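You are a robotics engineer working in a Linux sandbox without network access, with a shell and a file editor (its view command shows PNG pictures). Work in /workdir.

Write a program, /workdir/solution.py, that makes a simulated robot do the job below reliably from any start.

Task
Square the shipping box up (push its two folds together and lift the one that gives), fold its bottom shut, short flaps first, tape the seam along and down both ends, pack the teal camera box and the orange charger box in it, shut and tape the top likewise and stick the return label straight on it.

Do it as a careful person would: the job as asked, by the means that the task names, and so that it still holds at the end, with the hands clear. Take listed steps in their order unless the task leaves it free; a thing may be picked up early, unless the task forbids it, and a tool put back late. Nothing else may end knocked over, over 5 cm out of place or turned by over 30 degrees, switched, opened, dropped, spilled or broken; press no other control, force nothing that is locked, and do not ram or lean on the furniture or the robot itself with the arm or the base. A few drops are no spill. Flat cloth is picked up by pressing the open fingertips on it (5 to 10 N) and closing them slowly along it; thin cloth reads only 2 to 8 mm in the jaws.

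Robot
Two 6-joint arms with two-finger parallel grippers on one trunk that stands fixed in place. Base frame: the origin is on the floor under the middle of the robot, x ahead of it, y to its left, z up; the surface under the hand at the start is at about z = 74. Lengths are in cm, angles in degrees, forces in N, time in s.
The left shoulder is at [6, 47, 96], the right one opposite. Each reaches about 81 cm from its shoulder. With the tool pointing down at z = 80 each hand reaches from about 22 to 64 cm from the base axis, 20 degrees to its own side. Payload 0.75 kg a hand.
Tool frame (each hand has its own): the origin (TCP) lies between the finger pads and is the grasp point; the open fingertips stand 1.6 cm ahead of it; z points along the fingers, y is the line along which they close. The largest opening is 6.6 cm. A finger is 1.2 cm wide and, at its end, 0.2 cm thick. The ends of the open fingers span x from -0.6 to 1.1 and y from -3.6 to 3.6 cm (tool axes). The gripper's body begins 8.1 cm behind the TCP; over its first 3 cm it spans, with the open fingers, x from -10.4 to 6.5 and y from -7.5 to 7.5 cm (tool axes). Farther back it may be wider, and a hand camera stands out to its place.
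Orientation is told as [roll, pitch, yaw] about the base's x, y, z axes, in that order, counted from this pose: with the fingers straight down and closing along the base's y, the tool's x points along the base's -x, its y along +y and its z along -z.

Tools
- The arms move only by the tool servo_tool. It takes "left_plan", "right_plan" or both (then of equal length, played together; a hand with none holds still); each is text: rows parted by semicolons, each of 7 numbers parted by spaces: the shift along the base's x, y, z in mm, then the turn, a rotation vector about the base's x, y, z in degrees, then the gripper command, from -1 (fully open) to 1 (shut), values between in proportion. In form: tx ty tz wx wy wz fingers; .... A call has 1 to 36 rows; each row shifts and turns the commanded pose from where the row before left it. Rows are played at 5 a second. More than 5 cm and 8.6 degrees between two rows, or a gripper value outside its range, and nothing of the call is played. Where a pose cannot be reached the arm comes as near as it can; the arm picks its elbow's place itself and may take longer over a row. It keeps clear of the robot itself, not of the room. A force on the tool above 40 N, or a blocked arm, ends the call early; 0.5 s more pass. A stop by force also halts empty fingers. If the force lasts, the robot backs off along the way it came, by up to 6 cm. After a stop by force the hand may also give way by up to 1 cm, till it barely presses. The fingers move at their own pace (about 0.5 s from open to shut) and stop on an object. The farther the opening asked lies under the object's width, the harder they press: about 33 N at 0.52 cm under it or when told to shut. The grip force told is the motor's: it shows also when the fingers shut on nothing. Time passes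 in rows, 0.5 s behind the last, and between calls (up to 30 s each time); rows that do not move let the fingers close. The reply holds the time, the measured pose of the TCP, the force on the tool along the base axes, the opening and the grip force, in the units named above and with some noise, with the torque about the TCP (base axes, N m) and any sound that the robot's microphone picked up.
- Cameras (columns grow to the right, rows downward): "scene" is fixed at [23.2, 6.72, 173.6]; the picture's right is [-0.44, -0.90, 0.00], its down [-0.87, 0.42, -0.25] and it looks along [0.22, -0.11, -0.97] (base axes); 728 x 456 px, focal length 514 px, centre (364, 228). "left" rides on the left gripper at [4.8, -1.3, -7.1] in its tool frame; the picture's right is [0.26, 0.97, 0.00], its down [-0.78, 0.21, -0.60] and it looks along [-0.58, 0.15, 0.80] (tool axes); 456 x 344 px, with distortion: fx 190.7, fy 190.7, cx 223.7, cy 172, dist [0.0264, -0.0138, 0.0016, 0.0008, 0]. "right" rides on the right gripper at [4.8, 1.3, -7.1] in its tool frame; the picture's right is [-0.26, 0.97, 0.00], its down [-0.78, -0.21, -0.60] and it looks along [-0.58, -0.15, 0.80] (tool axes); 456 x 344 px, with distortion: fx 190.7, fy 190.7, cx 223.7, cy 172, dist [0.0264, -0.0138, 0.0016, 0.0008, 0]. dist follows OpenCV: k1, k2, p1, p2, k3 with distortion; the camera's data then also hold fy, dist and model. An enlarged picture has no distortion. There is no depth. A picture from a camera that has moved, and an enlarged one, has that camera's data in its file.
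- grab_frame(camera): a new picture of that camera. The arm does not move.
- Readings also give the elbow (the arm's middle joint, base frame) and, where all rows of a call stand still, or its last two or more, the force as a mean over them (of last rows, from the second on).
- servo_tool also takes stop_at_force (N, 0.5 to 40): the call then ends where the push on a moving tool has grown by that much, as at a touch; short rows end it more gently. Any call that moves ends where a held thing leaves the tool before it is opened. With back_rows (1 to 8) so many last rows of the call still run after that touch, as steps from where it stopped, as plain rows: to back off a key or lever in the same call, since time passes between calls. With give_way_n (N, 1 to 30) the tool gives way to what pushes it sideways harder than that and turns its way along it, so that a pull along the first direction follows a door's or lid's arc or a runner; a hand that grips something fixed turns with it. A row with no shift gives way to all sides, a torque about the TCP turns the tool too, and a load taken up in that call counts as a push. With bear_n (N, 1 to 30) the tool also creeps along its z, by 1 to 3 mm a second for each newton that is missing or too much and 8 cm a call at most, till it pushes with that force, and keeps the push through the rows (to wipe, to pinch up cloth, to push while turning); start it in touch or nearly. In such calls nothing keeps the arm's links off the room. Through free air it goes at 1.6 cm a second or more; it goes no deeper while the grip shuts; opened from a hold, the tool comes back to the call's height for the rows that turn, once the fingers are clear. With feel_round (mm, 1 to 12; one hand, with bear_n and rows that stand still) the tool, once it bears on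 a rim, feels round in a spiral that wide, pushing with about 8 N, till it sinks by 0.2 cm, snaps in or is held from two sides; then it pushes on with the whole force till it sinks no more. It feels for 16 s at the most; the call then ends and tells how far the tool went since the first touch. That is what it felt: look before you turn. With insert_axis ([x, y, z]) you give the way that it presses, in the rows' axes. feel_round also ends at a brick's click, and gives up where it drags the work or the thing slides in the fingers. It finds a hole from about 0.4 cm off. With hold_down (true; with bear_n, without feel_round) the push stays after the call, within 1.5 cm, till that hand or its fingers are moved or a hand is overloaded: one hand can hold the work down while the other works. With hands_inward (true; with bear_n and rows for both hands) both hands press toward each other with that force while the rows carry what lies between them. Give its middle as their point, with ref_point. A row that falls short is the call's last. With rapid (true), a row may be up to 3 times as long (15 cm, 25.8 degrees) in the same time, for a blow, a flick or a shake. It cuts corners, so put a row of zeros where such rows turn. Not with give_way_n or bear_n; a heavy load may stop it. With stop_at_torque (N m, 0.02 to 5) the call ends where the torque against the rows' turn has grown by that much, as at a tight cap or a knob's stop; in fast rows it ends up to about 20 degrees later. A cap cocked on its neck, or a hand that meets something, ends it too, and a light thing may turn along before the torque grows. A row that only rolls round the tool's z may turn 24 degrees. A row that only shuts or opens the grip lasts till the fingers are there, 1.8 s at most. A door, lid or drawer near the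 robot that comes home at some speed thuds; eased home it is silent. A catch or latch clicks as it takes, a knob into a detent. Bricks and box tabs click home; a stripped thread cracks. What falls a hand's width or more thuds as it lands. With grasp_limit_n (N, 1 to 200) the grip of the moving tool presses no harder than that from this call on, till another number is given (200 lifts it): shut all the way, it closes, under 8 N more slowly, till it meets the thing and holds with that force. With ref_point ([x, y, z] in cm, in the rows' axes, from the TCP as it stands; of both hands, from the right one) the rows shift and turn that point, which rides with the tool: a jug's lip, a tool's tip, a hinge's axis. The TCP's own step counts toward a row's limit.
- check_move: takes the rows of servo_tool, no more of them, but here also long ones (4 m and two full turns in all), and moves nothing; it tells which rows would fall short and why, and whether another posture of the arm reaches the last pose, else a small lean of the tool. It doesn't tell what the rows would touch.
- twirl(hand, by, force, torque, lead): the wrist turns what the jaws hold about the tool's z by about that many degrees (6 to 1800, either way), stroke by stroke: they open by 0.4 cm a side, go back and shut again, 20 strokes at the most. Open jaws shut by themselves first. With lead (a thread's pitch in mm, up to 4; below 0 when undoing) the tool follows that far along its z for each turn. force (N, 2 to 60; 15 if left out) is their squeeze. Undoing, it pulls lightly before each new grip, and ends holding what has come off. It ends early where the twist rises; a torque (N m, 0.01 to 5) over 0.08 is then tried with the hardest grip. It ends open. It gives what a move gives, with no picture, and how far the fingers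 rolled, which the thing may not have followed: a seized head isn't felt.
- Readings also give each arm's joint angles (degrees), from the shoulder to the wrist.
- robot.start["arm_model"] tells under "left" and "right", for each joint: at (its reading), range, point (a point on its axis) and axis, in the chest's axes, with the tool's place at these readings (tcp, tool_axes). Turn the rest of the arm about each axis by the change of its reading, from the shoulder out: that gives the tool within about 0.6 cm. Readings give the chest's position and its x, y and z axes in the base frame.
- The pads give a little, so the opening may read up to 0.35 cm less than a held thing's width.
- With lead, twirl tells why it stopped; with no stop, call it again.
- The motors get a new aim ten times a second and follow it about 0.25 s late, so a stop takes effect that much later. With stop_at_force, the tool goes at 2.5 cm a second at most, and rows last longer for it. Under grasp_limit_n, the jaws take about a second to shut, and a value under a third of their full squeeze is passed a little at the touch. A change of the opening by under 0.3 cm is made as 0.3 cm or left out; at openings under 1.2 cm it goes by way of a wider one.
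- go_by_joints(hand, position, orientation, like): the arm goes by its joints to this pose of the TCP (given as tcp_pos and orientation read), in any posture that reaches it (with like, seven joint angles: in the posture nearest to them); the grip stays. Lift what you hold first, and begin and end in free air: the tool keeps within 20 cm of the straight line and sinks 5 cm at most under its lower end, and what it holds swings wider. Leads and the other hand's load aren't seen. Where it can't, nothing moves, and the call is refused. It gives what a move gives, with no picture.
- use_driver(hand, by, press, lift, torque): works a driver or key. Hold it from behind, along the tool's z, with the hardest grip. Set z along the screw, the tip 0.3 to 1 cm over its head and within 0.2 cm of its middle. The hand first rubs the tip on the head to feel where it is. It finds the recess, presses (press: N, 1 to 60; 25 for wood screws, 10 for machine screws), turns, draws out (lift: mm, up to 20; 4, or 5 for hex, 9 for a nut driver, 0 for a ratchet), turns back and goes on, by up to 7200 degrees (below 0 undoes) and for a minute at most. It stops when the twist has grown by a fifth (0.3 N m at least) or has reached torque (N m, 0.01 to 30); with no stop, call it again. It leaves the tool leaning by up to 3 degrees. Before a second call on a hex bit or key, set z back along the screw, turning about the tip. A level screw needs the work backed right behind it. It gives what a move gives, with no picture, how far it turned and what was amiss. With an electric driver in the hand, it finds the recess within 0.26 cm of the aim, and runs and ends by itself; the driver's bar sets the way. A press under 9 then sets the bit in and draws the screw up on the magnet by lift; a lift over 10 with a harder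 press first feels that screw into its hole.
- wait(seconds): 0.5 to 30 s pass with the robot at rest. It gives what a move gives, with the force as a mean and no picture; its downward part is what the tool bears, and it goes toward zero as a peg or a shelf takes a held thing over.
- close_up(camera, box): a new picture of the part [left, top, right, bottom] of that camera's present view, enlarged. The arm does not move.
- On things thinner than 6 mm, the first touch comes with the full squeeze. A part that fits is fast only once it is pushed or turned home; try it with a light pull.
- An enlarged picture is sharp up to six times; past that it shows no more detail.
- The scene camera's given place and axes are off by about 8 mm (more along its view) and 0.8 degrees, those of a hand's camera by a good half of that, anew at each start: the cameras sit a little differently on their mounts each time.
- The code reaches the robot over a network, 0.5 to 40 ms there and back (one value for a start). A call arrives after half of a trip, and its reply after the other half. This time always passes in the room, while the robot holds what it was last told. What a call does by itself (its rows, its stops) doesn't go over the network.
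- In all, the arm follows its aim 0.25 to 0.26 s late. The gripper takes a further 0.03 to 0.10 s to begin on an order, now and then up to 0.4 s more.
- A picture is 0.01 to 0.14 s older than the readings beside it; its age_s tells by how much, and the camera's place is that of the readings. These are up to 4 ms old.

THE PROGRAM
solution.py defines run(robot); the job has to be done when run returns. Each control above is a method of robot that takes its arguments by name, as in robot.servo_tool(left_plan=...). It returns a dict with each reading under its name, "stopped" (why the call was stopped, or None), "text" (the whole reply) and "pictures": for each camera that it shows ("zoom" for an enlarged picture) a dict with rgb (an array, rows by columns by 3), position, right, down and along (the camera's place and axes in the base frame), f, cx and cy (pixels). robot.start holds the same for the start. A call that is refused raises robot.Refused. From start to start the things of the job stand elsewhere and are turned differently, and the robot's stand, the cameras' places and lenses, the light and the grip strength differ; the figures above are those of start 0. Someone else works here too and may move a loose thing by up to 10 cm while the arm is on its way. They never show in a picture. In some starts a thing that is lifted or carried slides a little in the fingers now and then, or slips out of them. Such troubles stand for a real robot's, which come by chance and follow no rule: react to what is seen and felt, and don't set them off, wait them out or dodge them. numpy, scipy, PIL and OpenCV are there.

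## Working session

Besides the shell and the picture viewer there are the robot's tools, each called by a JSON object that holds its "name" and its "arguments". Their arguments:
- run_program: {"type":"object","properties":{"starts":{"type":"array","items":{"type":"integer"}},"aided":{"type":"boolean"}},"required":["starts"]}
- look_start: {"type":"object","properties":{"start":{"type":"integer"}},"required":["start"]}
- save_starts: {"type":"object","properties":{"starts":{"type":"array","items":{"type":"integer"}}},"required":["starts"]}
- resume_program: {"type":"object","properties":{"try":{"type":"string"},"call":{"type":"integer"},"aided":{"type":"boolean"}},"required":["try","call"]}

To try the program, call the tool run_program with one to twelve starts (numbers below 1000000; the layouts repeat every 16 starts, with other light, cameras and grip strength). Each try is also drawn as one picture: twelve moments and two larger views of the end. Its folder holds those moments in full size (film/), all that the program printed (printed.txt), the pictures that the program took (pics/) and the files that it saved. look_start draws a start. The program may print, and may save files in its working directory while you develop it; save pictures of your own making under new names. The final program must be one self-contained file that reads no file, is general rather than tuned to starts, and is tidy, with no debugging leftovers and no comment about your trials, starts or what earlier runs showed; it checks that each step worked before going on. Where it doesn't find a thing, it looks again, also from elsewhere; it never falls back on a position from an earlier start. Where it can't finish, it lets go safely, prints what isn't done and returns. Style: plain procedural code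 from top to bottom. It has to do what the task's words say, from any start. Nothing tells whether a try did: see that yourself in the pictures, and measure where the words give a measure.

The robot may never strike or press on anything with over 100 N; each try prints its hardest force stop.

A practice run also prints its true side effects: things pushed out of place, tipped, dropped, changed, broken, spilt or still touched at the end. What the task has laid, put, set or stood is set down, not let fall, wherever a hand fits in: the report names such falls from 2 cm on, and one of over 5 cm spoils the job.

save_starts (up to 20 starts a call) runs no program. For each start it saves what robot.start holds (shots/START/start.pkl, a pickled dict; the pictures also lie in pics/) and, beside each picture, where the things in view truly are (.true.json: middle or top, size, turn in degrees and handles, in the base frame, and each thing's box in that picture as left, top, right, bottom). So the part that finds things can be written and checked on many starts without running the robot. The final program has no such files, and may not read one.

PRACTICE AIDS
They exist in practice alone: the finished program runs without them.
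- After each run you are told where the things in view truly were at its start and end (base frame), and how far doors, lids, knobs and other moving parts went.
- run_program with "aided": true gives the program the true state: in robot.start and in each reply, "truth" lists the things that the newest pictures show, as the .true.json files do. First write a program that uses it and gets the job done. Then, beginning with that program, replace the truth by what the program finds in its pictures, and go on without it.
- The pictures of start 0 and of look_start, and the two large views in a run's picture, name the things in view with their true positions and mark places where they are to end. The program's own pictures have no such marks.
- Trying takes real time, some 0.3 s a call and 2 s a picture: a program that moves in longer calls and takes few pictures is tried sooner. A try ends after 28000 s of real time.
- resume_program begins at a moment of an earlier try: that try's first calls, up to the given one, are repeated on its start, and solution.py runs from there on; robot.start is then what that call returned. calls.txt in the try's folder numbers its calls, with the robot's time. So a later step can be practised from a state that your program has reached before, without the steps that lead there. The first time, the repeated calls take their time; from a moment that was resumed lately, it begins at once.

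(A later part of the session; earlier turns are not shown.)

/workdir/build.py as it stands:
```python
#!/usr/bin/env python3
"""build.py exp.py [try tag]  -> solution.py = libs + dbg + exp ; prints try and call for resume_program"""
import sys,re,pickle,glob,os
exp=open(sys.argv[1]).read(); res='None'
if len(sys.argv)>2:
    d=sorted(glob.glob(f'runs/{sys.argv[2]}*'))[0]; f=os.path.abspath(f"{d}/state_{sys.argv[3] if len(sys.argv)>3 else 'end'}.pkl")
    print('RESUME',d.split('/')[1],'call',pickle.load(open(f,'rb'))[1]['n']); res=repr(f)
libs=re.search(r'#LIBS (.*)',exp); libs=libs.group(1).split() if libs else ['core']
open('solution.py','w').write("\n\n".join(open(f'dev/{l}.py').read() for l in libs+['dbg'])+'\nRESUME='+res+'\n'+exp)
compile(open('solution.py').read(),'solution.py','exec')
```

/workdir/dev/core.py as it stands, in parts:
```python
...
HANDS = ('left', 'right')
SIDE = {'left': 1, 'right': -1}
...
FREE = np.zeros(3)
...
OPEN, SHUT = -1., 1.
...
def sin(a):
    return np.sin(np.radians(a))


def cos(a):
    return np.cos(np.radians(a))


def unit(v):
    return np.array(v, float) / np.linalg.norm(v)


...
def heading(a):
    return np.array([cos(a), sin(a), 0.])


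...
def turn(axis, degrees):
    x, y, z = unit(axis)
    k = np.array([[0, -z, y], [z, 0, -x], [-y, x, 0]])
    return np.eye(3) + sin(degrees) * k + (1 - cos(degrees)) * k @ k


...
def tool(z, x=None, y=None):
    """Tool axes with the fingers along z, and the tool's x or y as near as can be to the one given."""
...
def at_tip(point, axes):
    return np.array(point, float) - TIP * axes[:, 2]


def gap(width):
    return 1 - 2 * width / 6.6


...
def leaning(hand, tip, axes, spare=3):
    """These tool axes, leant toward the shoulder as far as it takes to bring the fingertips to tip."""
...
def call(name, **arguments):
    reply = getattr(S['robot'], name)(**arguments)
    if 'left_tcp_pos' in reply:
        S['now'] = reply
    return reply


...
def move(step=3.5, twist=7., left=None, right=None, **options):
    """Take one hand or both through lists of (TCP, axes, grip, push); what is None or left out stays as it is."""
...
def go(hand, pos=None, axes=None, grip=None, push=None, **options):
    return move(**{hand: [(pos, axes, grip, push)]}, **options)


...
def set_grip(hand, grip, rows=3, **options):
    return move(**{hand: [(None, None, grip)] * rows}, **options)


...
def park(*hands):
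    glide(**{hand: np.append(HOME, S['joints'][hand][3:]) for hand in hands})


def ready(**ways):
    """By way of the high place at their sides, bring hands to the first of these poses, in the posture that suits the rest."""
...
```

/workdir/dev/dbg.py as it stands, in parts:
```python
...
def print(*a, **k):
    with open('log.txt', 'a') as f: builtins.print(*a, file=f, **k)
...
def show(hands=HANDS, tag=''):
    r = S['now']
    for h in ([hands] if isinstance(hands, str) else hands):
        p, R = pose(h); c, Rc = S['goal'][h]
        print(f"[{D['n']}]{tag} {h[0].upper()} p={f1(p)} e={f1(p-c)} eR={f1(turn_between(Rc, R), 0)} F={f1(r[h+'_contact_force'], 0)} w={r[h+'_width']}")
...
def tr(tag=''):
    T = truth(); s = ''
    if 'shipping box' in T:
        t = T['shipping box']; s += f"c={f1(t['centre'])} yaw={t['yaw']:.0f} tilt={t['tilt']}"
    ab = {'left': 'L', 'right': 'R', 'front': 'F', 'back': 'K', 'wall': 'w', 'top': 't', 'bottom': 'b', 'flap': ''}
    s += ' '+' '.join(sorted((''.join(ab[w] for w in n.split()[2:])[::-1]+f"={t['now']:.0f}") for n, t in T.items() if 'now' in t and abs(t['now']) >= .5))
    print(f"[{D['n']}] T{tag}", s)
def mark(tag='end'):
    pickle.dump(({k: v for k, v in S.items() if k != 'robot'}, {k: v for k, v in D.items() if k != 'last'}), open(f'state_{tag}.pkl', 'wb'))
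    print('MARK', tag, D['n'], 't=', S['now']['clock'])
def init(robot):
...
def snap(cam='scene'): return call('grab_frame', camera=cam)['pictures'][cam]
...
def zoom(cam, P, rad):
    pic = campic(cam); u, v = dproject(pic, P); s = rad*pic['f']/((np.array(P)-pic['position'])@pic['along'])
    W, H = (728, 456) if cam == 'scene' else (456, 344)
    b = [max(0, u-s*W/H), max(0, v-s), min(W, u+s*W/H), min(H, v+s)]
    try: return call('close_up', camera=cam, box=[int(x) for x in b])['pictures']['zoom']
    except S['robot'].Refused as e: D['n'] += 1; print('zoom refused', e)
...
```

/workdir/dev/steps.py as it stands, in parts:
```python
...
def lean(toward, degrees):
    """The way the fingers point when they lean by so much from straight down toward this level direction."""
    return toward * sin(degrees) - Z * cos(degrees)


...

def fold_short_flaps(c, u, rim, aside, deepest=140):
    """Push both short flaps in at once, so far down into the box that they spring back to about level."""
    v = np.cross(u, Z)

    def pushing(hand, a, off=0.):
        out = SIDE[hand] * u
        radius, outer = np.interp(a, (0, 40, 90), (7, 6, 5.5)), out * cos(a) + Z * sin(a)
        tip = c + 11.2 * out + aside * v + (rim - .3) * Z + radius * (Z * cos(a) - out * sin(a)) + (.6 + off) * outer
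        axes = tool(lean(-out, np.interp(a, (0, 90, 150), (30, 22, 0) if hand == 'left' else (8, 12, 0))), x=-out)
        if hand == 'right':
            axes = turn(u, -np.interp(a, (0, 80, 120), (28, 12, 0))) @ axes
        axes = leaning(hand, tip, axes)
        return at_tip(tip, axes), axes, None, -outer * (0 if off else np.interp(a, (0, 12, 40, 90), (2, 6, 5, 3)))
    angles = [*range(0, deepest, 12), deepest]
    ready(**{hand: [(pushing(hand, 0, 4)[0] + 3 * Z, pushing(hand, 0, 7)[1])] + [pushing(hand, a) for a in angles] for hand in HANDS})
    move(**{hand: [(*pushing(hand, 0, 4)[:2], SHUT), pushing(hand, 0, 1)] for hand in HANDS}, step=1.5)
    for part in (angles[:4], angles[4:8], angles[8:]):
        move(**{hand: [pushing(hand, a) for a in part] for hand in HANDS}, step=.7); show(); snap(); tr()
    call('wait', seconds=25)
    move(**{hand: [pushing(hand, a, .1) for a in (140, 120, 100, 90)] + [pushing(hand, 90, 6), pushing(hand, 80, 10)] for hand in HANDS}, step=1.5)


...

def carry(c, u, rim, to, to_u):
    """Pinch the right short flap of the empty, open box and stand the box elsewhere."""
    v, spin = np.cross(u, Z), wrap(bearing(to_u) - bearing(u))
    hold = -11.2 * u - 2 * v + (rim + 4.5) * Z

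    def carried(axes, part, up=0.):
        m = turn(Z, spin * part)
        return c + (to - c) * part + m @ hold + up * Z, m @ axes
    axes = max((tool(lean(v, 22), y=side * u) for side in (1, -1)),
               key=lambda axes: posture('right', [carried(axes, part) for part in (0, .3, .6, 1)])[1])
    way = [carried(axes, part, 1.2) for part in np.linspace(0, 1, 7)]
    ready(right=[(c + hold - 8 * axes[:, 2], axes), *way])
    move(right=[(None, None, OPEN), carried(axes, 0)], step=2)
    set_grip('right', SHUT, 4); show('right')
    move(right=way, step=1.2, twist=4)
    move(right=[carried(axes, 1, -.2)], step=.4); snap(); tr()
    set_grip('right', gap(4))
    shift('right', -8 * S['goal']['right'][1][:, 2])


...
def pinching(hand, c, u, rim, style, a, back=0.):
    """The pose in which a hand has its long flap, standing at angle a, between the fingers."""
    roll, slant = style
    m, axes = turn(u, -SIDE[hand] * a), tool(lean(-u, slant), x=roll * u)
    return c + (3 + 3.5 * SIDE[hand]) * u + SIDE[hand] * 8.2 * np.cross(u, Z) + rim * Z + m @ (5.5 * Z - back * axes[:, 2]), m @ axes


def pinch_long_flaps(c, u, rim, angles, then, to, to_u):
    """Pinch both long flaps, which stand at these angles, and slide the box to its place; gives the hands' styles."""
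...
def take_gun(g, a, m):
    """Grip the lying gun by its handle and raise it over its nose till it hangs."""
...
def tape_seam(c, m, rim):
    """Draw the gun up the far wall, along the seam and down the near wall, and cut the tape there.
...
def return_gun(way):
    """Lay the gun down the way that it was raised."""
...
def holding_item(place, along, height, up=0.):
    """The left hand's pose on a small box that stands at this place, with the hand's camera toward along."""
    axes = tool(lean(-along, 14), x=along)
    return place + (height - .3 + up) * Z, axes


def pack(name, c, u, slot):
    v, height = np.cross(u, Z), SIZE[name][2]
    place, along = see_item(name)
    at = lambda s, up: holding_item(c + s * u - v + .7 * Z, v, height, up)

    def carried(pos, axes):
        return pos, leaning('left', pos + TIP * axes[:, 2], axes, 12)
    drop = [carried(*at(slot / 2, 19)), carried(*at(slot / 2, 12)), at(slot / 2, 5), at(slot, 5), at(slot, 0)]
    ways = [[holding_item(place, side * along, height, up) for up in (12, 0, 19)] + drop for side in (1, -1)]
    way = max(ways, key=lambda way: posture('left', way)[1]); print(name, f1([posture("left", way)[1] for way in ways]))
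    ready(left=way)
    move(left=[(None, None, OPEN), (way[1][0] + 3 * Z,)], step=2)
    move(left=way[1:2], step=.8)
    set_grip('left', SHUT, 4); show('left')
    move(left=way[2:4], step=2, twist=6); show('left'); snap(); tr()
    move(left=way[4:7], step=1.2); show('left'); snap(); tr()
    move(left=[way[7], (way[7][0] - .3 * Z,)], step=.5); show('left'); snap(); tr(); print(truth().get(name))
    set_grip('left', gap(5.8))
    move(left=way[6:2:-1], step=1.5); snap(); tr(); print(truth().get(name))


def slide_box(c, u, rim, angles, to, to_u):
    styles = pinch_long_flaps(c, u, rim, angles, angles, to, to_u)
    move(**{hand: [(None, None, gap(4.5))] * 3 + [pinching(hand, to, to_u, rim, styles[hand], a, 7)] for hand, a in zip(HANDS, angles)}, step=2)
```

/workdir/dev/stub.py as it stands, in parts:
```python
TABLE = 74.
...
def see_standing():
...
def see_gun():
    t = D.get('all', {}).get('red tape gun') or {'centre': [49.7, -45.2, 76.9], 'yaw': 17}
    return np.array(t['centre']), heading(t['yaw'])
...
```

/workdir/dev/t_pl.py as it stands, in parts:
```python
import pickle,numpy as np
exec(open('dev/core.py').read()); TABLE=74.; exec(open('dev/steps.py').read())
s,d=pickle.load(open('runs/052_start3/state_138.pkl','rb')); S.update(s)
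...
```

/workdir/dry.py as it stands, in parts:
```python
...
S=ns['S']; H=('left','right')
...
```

```bash
cd /workdir && python3 - <<'E'
s=open('dev/steps.py').read()
a=s.index('def fold_short_flaps'); b=s.index('def carry')
new='''def on_short_flap(hand, c, u, rim, a, off=0., slant=None):
    """The pose and push of a hand whose shut fingertips bear on its short flap at angle a, or stand off it."""
    out = SIDE[hand] * u
    radius, outer = np.interp(a, (0, 40, 90), (7, 6, 5.5)), out * cos(a) + Z * sin(a)
    tip = c + 11.2 * out + 2.5 * np.cross(u, Z) + (rim - .3) * Z + radius * (Z * cos(a) - out * sin(a)) + (.6 + off) * outer
    axes = tool(lean(-out, slant or np.interp(a, (0, 90, 150), (30, 22, 0) if hand == 'left' else (8, 12, 0))), x=-out)
    if hand == 'right':
        axes = turn(u, -np.interp(a, (0, 80, 120), (28, 12, 0))) @ axes
    axes = leaning(hand, tip, axes)
    return at_tip(tip, axes), axes, None, -outer * (0 if off else np.interp(a, (0, 12, 40, 90), (2, 6, 5, 3)))


def fold_short_flaps(c, u, rim, hold):
    """Push both short flaps in at once, so far down into the box that they spring back to about level.

    With hold, the near flap meets what is packed before that, and the left hand stays on it."""
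    def at(hand, a, off=0.):
        if hand == 'left' and hold:
            return on_short_flap(hand, c, u, rim, min(a, 128), off, np.interp(a, (0, 128), (30, 38)))
        return on_short_flap(hand, c, u, rim, a, off)
    angles = range(0, 151, 10)
    ready(**{hand: [(at(hand, 0, 4)[0] + 3 * Z, at(hand, 0, 7)[1])] + [at(hand, a) for a in angles] for hand in HANDS})
    move(**{hand: [(*at(hand, 0, 4)[:2], SHUT), at(hand, 0, 1)] for hand in HANDS}, step=1.5)
    for part in (angles[:4], angles[4:10], angles[10:]):
        move(**{hand: [at(hand, a) for a in part] for hand in HANDS}, step=.7); show(); snap(); tr()
    call('wait', seconds=20)
    move(**{hand: [at(hand, a, .1) for a in (140, 120, 100, 90)] + [at(hand, 90, 6), at(hand, 80, 10)]
            for hand in HANDS[hold:]}, step=1.5)
    if hold:
        go('left', push=-11 * Z); show(); snap(); tr()


def on_long_flap(hand, c, u, rim, a, off=0.):
    """The pose and push of a hand whose shut fingertips bear on its long flap at angle a, or stand off it."""
    out = SIDE[hand] * np.cross(u, Z)
    axes = tool(lean(unit(-out - .1 * u), np.interp(a, (-45, 40), (75, 55))), x=-Z)
    radius, outer = np.interp(a, (-40, 0, 40, 90), (6.2, 6.8, 6.4, 5.7)), out * cos(a) + Z * sin(a)
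    along = np.interp(a, (30, 80), (2, 5.5 if hand == 'left' else 0))
    tip = c + along * u + 8.2 * out + rim * Z + radius * (Z * cos(a) - out * sin(a)) + (.4 + off) * outer
    return at_tip(tip, axes), axes, None, -outer * (0 if off else np.interp(a, (-40, 0, 80, 90), (1, 2, 4, 10)))


def push_long_flap(hand, c, u, rim, rest):
    """Push a long flap down from where it rests, and stay on it."""
    at = lambda a, off=0.: on_long_flap(hand, c, u, rim, a, off)
    way = [at(a) for a in (*np.arange(rest, 85, 10), 90)]
    ready(**{hand: [(at(rest, 5)[0] + 5 * Z + 3 * SIDE[hand] * np.cross(u, Z), way[0][1]), *way]})
    move(**{hand: [(*at(rest, 4)[:2], SHUT), at(rest, 1)]}, step=1.5); snap(); tr()
    for part in (way[:4], way[4:]):
        move(**{hand: part}, step=.5); show(); snap(); tr()
    mark(hand)


def hold_seam(c, u, rim):
    """Move the left fingertips onto the seam, where they hold both long flaps, and take the right hand away."""
    v = np.cross(u, Z)
    left, right = (on_long_flap(hand, c, u, rim, 90)[0] for hand in HANDS)
    move(left=[(None, None, None, FREE), (left + .8 * Z,), (left + .8 * Z - 4.2 * v,), (left - 4.2 * v,), (None, None, None, -10 * Z)], step=.7); show(); snap(); tr()
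    move(right=[(None, None, None, FREE), (right + 2 * Z,), (right + 10 * Z - 8 * v,)], step=2)


def shut_bottom(c, u, rim, angles, to, to_u):
    """Crease and fold the long flaps of the light, empty box one after the other, while the other hand holds it."""
    styles = pinch_long_flaps(c, u, rim, angles, (-5, 38), to, to_u)
    for hand, first, most in (('right', angles[1], 38), ('left', angles[0], -5)):
        rest = .55 * most + .45 * first
        at = lambda a, back=0.: pinching(hand, to, to_u, rim, styles[hand], a, back)
        move(**{hand: [at(a) for a in np.linspace(first, most, 7)]}, step=.6, twist=4); show(); snap(); tr()
        move(**{hand: [at(rest), *[(None, None, gap(4.5))] * 3, at(rest, 7)]}, step=1.5, twist=5); tr()
        push_long_flap(hand, to, to_u, rim, rest)
    hold_seam(to, to_u, rim)


def shut_top(c, u, rim, angles):
    fold_short_flaps(c, u, rim, True); mark('short')
    push_long_flap('right', c, u, rim, angles[1])
    pos, axes = S['goal']['left']
    move(left=[(None, None, None, FREE), (pos - 5 * axes[:, 2] + Z,), (pos - 12 * axes[:, 2] + 4 * Z,)], step=1.); snap(); tr()
    push_long_flap('left', c, u, rim, angles[0])
    hold_seam(c, u, rim)


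'''
s=s[:a]+new+s[b:]
s=s.replace("def pack(name, c, u, slot):","def pack(name, c, u, slot, cant):")
s=s.replace("""    at = lambda s, up: holding_item(c + s * u - v + .7 * Z, v, height, up)
""","""
    def at(s, up):
        pos, axes = holding_item(c + s * u - v + .7 * Z, v, height, up + 2.5 * sin(cant))
        return pos, turn(v, cant) @ axes
""")
open('dev/steps.py','w').write(s)
E
cat > dev/e39.py <<'E'
#LIBS core stub steps
def exp(robot):
    init(robot)
    c, u, v = see_standing(); print(turn(v,13)@-Z, u)
    pack('teal camera box',c,u,4.8,13); park('left'); mark('teal')
    c, u, v = see_standing()
    pack('orange charger box',c,u,-1.1,0); park('left'); mark('packed')
    c, u, v = see_standing()
    slide_box(c,u,10.3,(-25,-25),np.array([42,-11,TABLE]),heading(174)); park(*HANDS); mark('back')
    c, u, v = see_standing()
    shut_top(c,u,10.3,(-25,-25)); mark('shut')
    c, m, v = see_standing(); S['box'] = c, m
    set_grip('right',OPEN,grasp_limit_n=200)
    S['way'] = take_gun(*see_gun(), m); mark('gun')
    tape_seam(c, m, 10.5); mark('taped')
    return_gun(S['way'])
    move(left=[(None,None,None,FREE),(S['goal']['left'][0]+4*Z+4*v,)]); park(*HANDS); print(see_standing()); mark('done')
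    zoom('scene',c+8*Z,14)
E
python3 build.py dev/e39.py 093 spread && SS='[(42,3,180),(42,3,180),(42,3,180),(42,-11,174)]' python3 dry.py 3 v | grep -v -e resync -e unseen -e '^\[[0-9]*\] [LRT]' -e "{'name" -e ' read '
```

```text
RESUME 093_start3 call 327
[-0.22  0.   -0.97] [-1.  0.  0.]
teal camera box 20.7 20.7
[329] >> 
[330] >> 
[331] >> 
[332] >> 
[333] >> 
[334] >> 
[335] >> 
[337] >> 
[339] >> 
[341] >> 
[342] >> 
[344] >> 
MARK teal 344 t= 30.499999999999936
orange charger box 17.7 17.7
[346] >> 
[347] >> 
[348] >> 
[349] >> 
[350] >> 
[351] >> 
[352] >> 
[354] >> 
[356] >> 
None
[358] >> 
[359] >> 
None
[361] >> 
MARK packed 361 t= 61.20000000000024
left [40, 40, 39, 29]
right [40, 40, 40, 16]
[362] >> 
[363] >> 
[364] >> 
[365] >> 
[366] >> 
[367] >> 
[368] >> 
[370] >> 
[372] >> 
[373] >> 
MARK back 373 t= 87.20000000000049
[374] >> 
[375] >> 
[376] >> 
[377] >> 
[378] >> 
[379] >> 
[380] >> 
[382] >> 
[384] >> 
[386] >> 
[387] >> 
[388] >> 
MARK short 389 t= 137.90000000000055
[390] >> 
[391] >> 
[392] >> 
[393] >> 
[394] >> 
[396] >> 
[398] >> 
MARK right 399 t= 162.69999999999942
[400] >> 
[402] >> 
[403] >> 
[404] >> 
[405] >> 
[406] >> 
[407] >> 
[408] >> 
[410] >> 
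[412] >> 
MARK left 413 t= 192.69999999999817
[414] >> 
[416] >> 
MARK shut 416 t= 198.89999999999787
[417] >> 
[418] >> 
[419] >> 
[420] >> 
[421] >> 
[422] >> 
[423] >> 
[427] >> 
[431] >> 
[435] >> 
[439] >> 
MARK gun 442 t= 226.09999999999673
[443] >> 
MARK beside 443 t= 230.99999999999648
[444] >> 
[446] >> 
[448] >> 
[450] >> 
[452] >> 
[454] >> 
[456] >> 
[458] >> 
[460] >> 
[462] >> 
[464] >> 
[466] >> 
MARK aside 466 t= 253.39999999999554
[467] >> 
[469] >> 
[471] >> 
[473] >> 
MARK top 474 t= 267.59999999999485
[475] >> 
[477] >> 
[479] >> 
[481] >> 
[483] >> 
[485] >> 
[487] >> 
[489] >> 
[491] >> 
[493] >> 
[495] >> 
[497] >> 
[499] >> 
[501] >> 
MARK down 502 t= 283.7999999999943
[503] >> 
[505] >> 
[507] >> 
[509] >> 
[511] >> 
[513] >> 
[515] >> 
[517] >> 
MARK taped 517 t= 297.79999999999376
[518] >> 
[519] >> 
[520] >> 
[524] >> 
[525] >> 
[526] >> 
[527] >> 
(array([ 42., -11.,  74.]), array([-0.99,  0.1 ,  0.  ]), array([0.1 , 0.99, 0.  ]))
MARK done 527 t= 320.89999999999264

dry t= 321
```

{"name": "resume_program", "arguments": {"try": "093_start3", "call": 327, "aided": true}}

```text
start 3: the program ran to its end; ended at 709 s after 72 calls; force stops 1, the hardest at 40 N; side effects: parcel right top is still touched; parcel front top is still touched; picture: runs/096_start3/film.png
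truly, at the start (base frame, cm): shipping box middle [41.5, 0.0, 74.2], turned -70.0 degrees; teal camera box middle [47.2, 26.9, 76.1], turned -158.0 degrees; shipping box inside top [37.3, -1.5, 82.3], turned -70.0 degrees; orange charger box middle [33.0, 24.6, 75.7], turned 14.0 degrees; return label middle [61.4, 30.5, 81.5], turned -112.0 degrees; shipping box left bottom flap middle [32.3, -0.1, 74.8], turned to 0.0 degrees (shut 90.0, open 0.0); shipping box front bottom flap middle [32.9, -3.1, 74.2], turned to 0.0 degrees (shut 90.0, open 0.0); shipping box left wall middle [40.5, 2.8, 74.8], turned to 2.0 degrees (shut 90.0, open 0.0); shipping box back bottom flap middle [38.3, -18.2, 75.1], turned to 0.0 degrees (shut 90.0, open 0.0); shipping box back wall middle [46.9, -15.1, 75.1], turned to 178.0 degrees (shut 90.0, open 0.0); shipping box left top flap middle [48.7, 5.8, 74.8], turned to 0.0 degrees (shut 90.0, open 0.0); shipping box front top flap middle [50.1, 3.0, 74.2], turned to 0.0 degrees (shut 90.0, open 0.0); shipping box back top flap middle [55.5, -12.0, 75.1], turned to 0.0 degrees (shut 90.0, open 0.0); label feeder middle [63.8, 29.5, 77.7], turned -112.0 degrees
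truly, at the end (base frame, cm): shipping box middle [43.5, -16.4, 79.2], turned -177.0 degrees; shipping box inside top [43.0, -8.2, 74.8], turned -177.0 degrees; orange charger box middle [44.0, -8.6, 76.2], turned 94.0 degrees; return label middle [61.4, 30.5, 81.5], turned -112.0 degrees; shipping box right top flap middle [35.5, -8.7, 82.0], turned to 118.8 degrees (shut 90.0, open 0.0); shipping box front top flap middle [43.3, -13.1, 86.7], turned to 54.6 degrees (shut 90.0, open 0.0); shipping box right wall middle [31.9, -8.9, 79.2], turned to 90.7 degrees (shut 90.0, open 0.0); shipping box back bottom flap middle [42.9, -4.1, 74.2], turned to 90.1 degrees (shut 90.0, open 0.0); shipping box left top flap middle [50.2, -7.7, 84.0], turned to 89.1 degrees (shut 90.0, open 0.0); shipping box back top flap middle [42.6, 1.7, 88.0], turned to -26.1 degrees (shut 90.0, open 0.0); shipping box front bottom flap middle [43.2, -12.3, 74.2], turned to 90.1 degrees (shut 90.0, open 0.0); shipping box left bottom flap middle [50.2, -7.7, 74.5], turned to 89.8 degrees (shut 90.0, open 0.0); red tape gun middle [51.1, -44.6, 76.9], turned 16.0 degrees; shipping box leaflet middle [77.7, -13.2, 87.3], turned -90.0 degrees
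truly, parts that move: shipping box left bottom flap turns from 90 (shut) to 0 (open) degrees: 0 at the start, 0 to 95.1 on the way, 89.8 at the end; shipping box front bottom flap turns from 90 (shut) to 0 (open) degrees: 0 at the start, 0 to 90.4 on the way, 90.1 at the end; shipping box left wall turns from 90 (shut) to 0 (open) degrees: 2 at the start, 2 to 91.2 on the way, 90.7 at the end; shipping box back bottom flap turns from 90 (shut) to 0 (open) degrees: 0 at the start, 0 to 90.5 on the way, 90.1 at the end; shipping box back wall turns from 90 (shut) to 0 (open) degrees: 178 at the start, 88.8 to 178 on the way, 88.8 at the end; shipping box left top flap turns from 90 (shut) to 0 (open) degrees: 0 at the start, 0 to 146.7 on the way, 89.1 at the end; shipping box front top flap turns from 90 (shut) to 0 (open) degrees: 0 at the start, -32.6 to 54.6 on the way, 54.6 at the end; shipping box back top flap turns from 90 (shut) to 0 (open) degrees: 0 at the start, -34 to 1.8 on the way, -26.1 at the end
```

```bash
cd /workdir && ./l 096 130 | sed 's/bF=90 bK=90 //; s/b[LR]=9[0-9] //g; s/wK=.*//; s/tilt=90 //' | awk 'NR>8' | grep -v -e resync
```

```text
[338] L p=36.8 2.0 84.1 e=-0.2 0.1 -0.0 eR=0 1 0 F=15 -14 -6 w=4.93
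[339] T c=41.8 -5.3 79.2 yaw=180 tF=-24 tK=-26 
[340] L p=36.9 1.7 80.1 e=-0.1 -0.1 1.2 eR=-1 0 -1 F=-0 2 7 w=4.93
[341] T c=41.8 -5.3 79.2 yaw=180 tF=-24 tK=-26 
{'name': 'teal camera box', 'centre': [36.1, 1.5, 77.4], 'size': [11.5, 5.0, 4.2], 'yaw': 90.0, 'tilt': 13, 'foot_top_z': [74.7, 8
[344] T c=41.8 -5.3 79.2 yaw=180 tF=-24 tK=-26 
{'name': 'teal camera box', 'centre': [36.0, 1.5, 76.8], 'size': [11.5, 5.0, 4.2], 'yaw': 90.0, 'tilt': 0, 'foot_top_z': [74.7, 78
MARK teal 345 t= 577.6
[346] T c=41.8 -5.3 79.2 yaw=180 tF=-24 tK=-26 
orange charger box 17.4 17.4
[353] L p=32.7 24.5 77.1 e=-0.3 -0.1 0.0 eR=-1 -0 0 F=-2 1 3 w=4.81
[354] L p=42.4 1.9 97.0 e=-0.2 -0.0 0.2 eR=-0 -1 -0 F=-12 15 -5 w=4.81
[355] T c=41.8 -5.3 79.2 yaw=180 tF=-24 tK=-26 
[356] L p=43.2 2.0 83.1 e=0.0 0.1 0.3 eR=0 -0 0 F=-11 12 0 w=4.81
[357] T c=41.8 -5.3 79.2 yaw=180 tF=-24 tK=-26 
[358] L p=43.2 1.9 78.0 e=0.1 0.0 0.5 eR=-0 -1 0 F=2 0 5 w=4.81
[359] T c=41.8 -5.3 79.2 yaw=180 tF=-24 tK=-26 
{'name': 'orange charger box', 'centre': [43.0, 2.5, 76.4], 'size': [9.0, 5.0, 3.4], 'yaw': 90.0, 'tilt': 1, 'foot_top_z': [74.7, 
[362] T c=41.8 -5.3 79.2 yaw=180 tF=-24 tK=-26 
{'name': 'orange charger box', 'centre': [43.0, 2.5, 76.3], 'size': [9.0, 5.0, 3.4], 'yaw': 90.0, 'tilt': 4, 'foot_top_z': [74.4, 
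MARK packed 363 t= 610.1
[364] T c=41.8 -5.3 79.2 yaw=180 tF=-24 tK=-26 
left [40, 40, 39, 29]
right [40, 40, 40, 16]
[370] L p=35.8 13.4 89.5 e=0.2 -0.1 0.3 eR=0 0 0 F=-3 6 1 w=0.24
[370] R p=43.1 -7.7 90.0 e=0.5 -0.0 0.7 eR=0 -1 0 F=-4 -6 -0 w=0.28
[371] T c=42.0 -5.2 79.3 yaw=180 tF=-24 tK=-24 
[372] L p=36.8 0.2 89.6 e=0.1 0.1 0.3 eR=1 -0 -0 F=-4 7 5 w=0.25
[372] R p=41.7 -21.6 89.8 e=0.3 -0.1 0.5 eR=0 -1 -0 F=4 1 6 w=0.26
[373] T c=40.8 -18.9 79.2 yaw=173 tF=-25 tK=-23 wL=91 wR=91
MARK back 375 t= 637.4
[376] T c=40.8 -18.9 79.2 yaw=173 tF=-24
[382] L p=32.2 -7.3 91.2 e=-0.5 -0.1 0.1 eR=0 0 -0 F=-8 16 1 w=0.0
[382] R p=51.0 -10.4 90.5 e=0.2 -0.4 -0.6 eR=-0 0 -1 F=20 8 1 w=0.0
[383] T c=40.8 -18.9 79.2 yaw=173 tF=-24 tK=-23 tL=34 tR=24 wL=91
[384] L p=35.6 -7.6 86.4 e=0.1 -0.0 0.5 eR=-0 -1 0 F=1 -4 7 w=0.0
[384] R p=48.3 -9.7 86.4 e=0.3 -0.4 0.3 eR=0 -0 -1 F=-15 -12 4 w=0.0
[385] T c=40.8 -18.9 79.2 yaw=173 tF=-24 tK=-23 tL=84 tR=83
[386] L p=35.2 -7.3 82.8 e=0.6 0.2 0.5 eR=-0 -1 0 F=5 -8 9 w=0.0
[386] R p=49.8 -8.9 81.6 e=-0.2 0.4 0.4 eR=0 -0 0 F=-2 1 7 w=0.0
[387] T c=40.8 -18.9 79.2 yaw=173 tF=-24 tK=-29 tL=144 tR=122 wR=91
[390] L p=35.2 -7.2 82.8 e=0.5 0.2 0.4 eR=-0 -0 0 F=-1 8 18 w=0.0
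[390] R p=49.8 -9.6 97.4 e=0.0 0.1 0.4 eR=0 -0 -0 F=3 3 3 w=0.0
[391] T c=40.8 -18.9 79.3 yaw=173 tF=-24 tK=-26 tL=89 tR=122 wL=91 wR=91
MARK short 391 t= 686.4
[396] T c=40.8 -18.9 79.2 yaw=174 tF=-24 tK=-26 tL=89 tR=122 wL=91 wR=91
[397] L p=35.2 -7.2 82.7 e=0.6 0.2 0.4 eR=-0 -0 1 F=1 1 18 w=0.0
[397] R p=38.7 -19.9 91.9 e=0.2 -0.0 0.2 eR=0 -0 -0 F=0 -3 -7 w=0.0
[398] T c=40.8 -18.9 79.2 yaw=174 tF=6 tK=-26 tL=89 tR=122 wL=91 wR=91
[399] >> stopped in row 24 (right hand): the force on the tool passed its limit at 40 N (the readings are from after the stop); th
[399] L p=36.5 -6.6 82.8 e=1.8 0.8 0.4 eR=0 -1 2 F=-0 5 2 w=0.0
[399] R p=41.2 -13.8 89.1 e=0.0 0.0 0.0 eR=0 0 0 F=4 2 -6 w=0.0
ABORT
```

```bash
cd /workdir && ls && wc -l dev/*.py && ls runs/096_start3 runs/096_start3/pics runs/096_start3/film
```

```text
build.py
crop
dev
dry.py
l
m
mont.py
pics
runs
shots
solution.py
start0
   343 dev/core.py
   129 dev/dbg.py
    17 dev/e1.py
    15 dev/e10.py
    26 dev/e11.py
    18 dev/e12.py
    35 dev/e13.py
    10 dev/e14.py
    50 dev/e15.py
    17 dev/e16.py
    11 dev/e17.py
    20 dev/e18.py
     9 dev/e19.py
    15 dev/e2.py
     6 dev/e20.py
     4 dev/e21.py
    16 dev/e22.py
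     4 dev/e23.py
     4 dev/e24.py
    17 dev/e25.py
    39 dev/e26.py
     7 dev/e27.py
     5 dev/e28.py
    18 dev/e29.py
    24 dev/e3.py
     8 dev/e30.py
    17 dev/e31.py
    10 dev/e32.py
    12 dev/e33.py
     5 dev/e34.py
    13 dev/e35.py
     9 dev/e36.py
    11 dev/e37.py
    13 dev/e38.py
    18 dev/e39.py
    15 dev/e4.py
    22 dev/e40.py
    14 dev/e41.py
    18 dev/e5.py
    17 dev/e6.py
    19 dev/e7.py
    21 dev/e8.py
    19 dev/e9.py
    18 dev/gunlib.py
   187 dev/lib0.py
    15 dev/ov.py
   420 dev/steps.py
    33 dev/stub.py
     9 dev/sub.py
    73 dev/t_cal.py
    19 dev/t_cal2.py
    21 dev/t_cal3.py
    20 dev/t_fit.py
     8 dev/t_fk.py
    33 dev/t_gun.py
    30 dev/t_gun2.py
    19 dev/t_gun3.py
    22 dev/t_gun4.py
    18 dev/t_gun5.py
    23 dev/t_gun6.py
    22 dev/t_lay.py
    11 dev/t_pl.py
    28 dev/t_reach.py
    10 dev/t_roll.py
    11 dev/t_stiff.py
    12 dev/t_tilt.py
    13 dev/t_top.py
    33 dev/truecam.py
  2228 total
runs/096_start3:
calls.txt
data.jsonl
film
film.png
log.txt
p328_s.json
p328_s.png
p329_s.json
p329_s.png
p337_s.json
p337_s.png
p339_s.json
p339_s.png
p341_s.json
p341_s.png
p344_s.json
p344_s.png
p346_s.json
p346_s.png
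p347_s.json
p347_s.png
p355_s.json
p355_s.png
p357_s.json
p357_s.png
p359_s.json
p359_s.png
p362_s.json
p362_s.png
p364_s.json
p364_s.png
p371_s.json
p371_s.png
p373_s.json
p373_s.png
p376_s.json
p376_s.png
p383_s.json
p383_s.png
p385_s.json
p385_s.png
p387_s.json
p387_s.png
p391_s.json
p391_s.png
p396_s.json
p396_s.png
p398_s.json
p398_s.png
pics
printed.txt
solution.py
state_330.pkl
state_332.pkl
state_333.pkl
state_334.pkl
state_335.pkl
state_336.pkl
state_338.pkl
state_340.pkl
state_342.pkl
state_343.pkl
state_345.pkl
state_348.pkl
state_350.pkl
state_351.pkl
state_352.pkl
state_353.pkl
state_354.pkl
state_356.pkl
state_358.pkl
state_360.pkl
state_361.pkl
state_363.pkl
state_365.pkl
state_366.pkl
state_368.pkl
state_369.pkl
state_370.pkl
state_372.pkl
state_374.pkl
state_375.pkl
state_377.pkl
state_379.pkl
state_380.pkl
state_381.pkl
state_382.pkl
state_384.pkl
state_386.pkl
state_389.pkl
state_390.pkl
state_392.pkl
state_393.pkl
state_394.pkl
state_395.pkl
state_397.pkl
state_399.pkl
state_back.pkl
state_packed.pkl
state_short.pkl
state_teal.pkl

runs/096_start3/film:
00_462s.png
01_514s.png
02_545s.png
03_566s.png
04_575s.png
05_595s.png
06_601s.png
07_626s.png
08_637s.png
09_658s.png
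10_701s.png
11_709s.png

runs/096_start3/pics:
376_scene.json
376_scene.png
377_scene.json
377_scene.png
385_scene.json
385_scene.png
387_scene.json
387_scene.png
389_scene.json
389_scene.png
392_scene.json
392_scene.png
394_scene.json
394_scene.png
395_scene.json
395_scene.png
403_scene.json
403_scene.png
405_scene.json
405_scene.png
407_scene.json
407_scene.png
410_scene.json
410_scene.png
412_scene.json
412_scene.png
419_scene.json
419_scene.png
421_scene.json
421_scene.png
424_scene.json
424_scene.png
431_scene.json
431_scene.png
433_scene.json
433_scene.png
435_scene.json
435_scene.png
439_scene.json
439_scene.png
444_scene.json
444_scene.png
446_scene.json
446_scene.png
```

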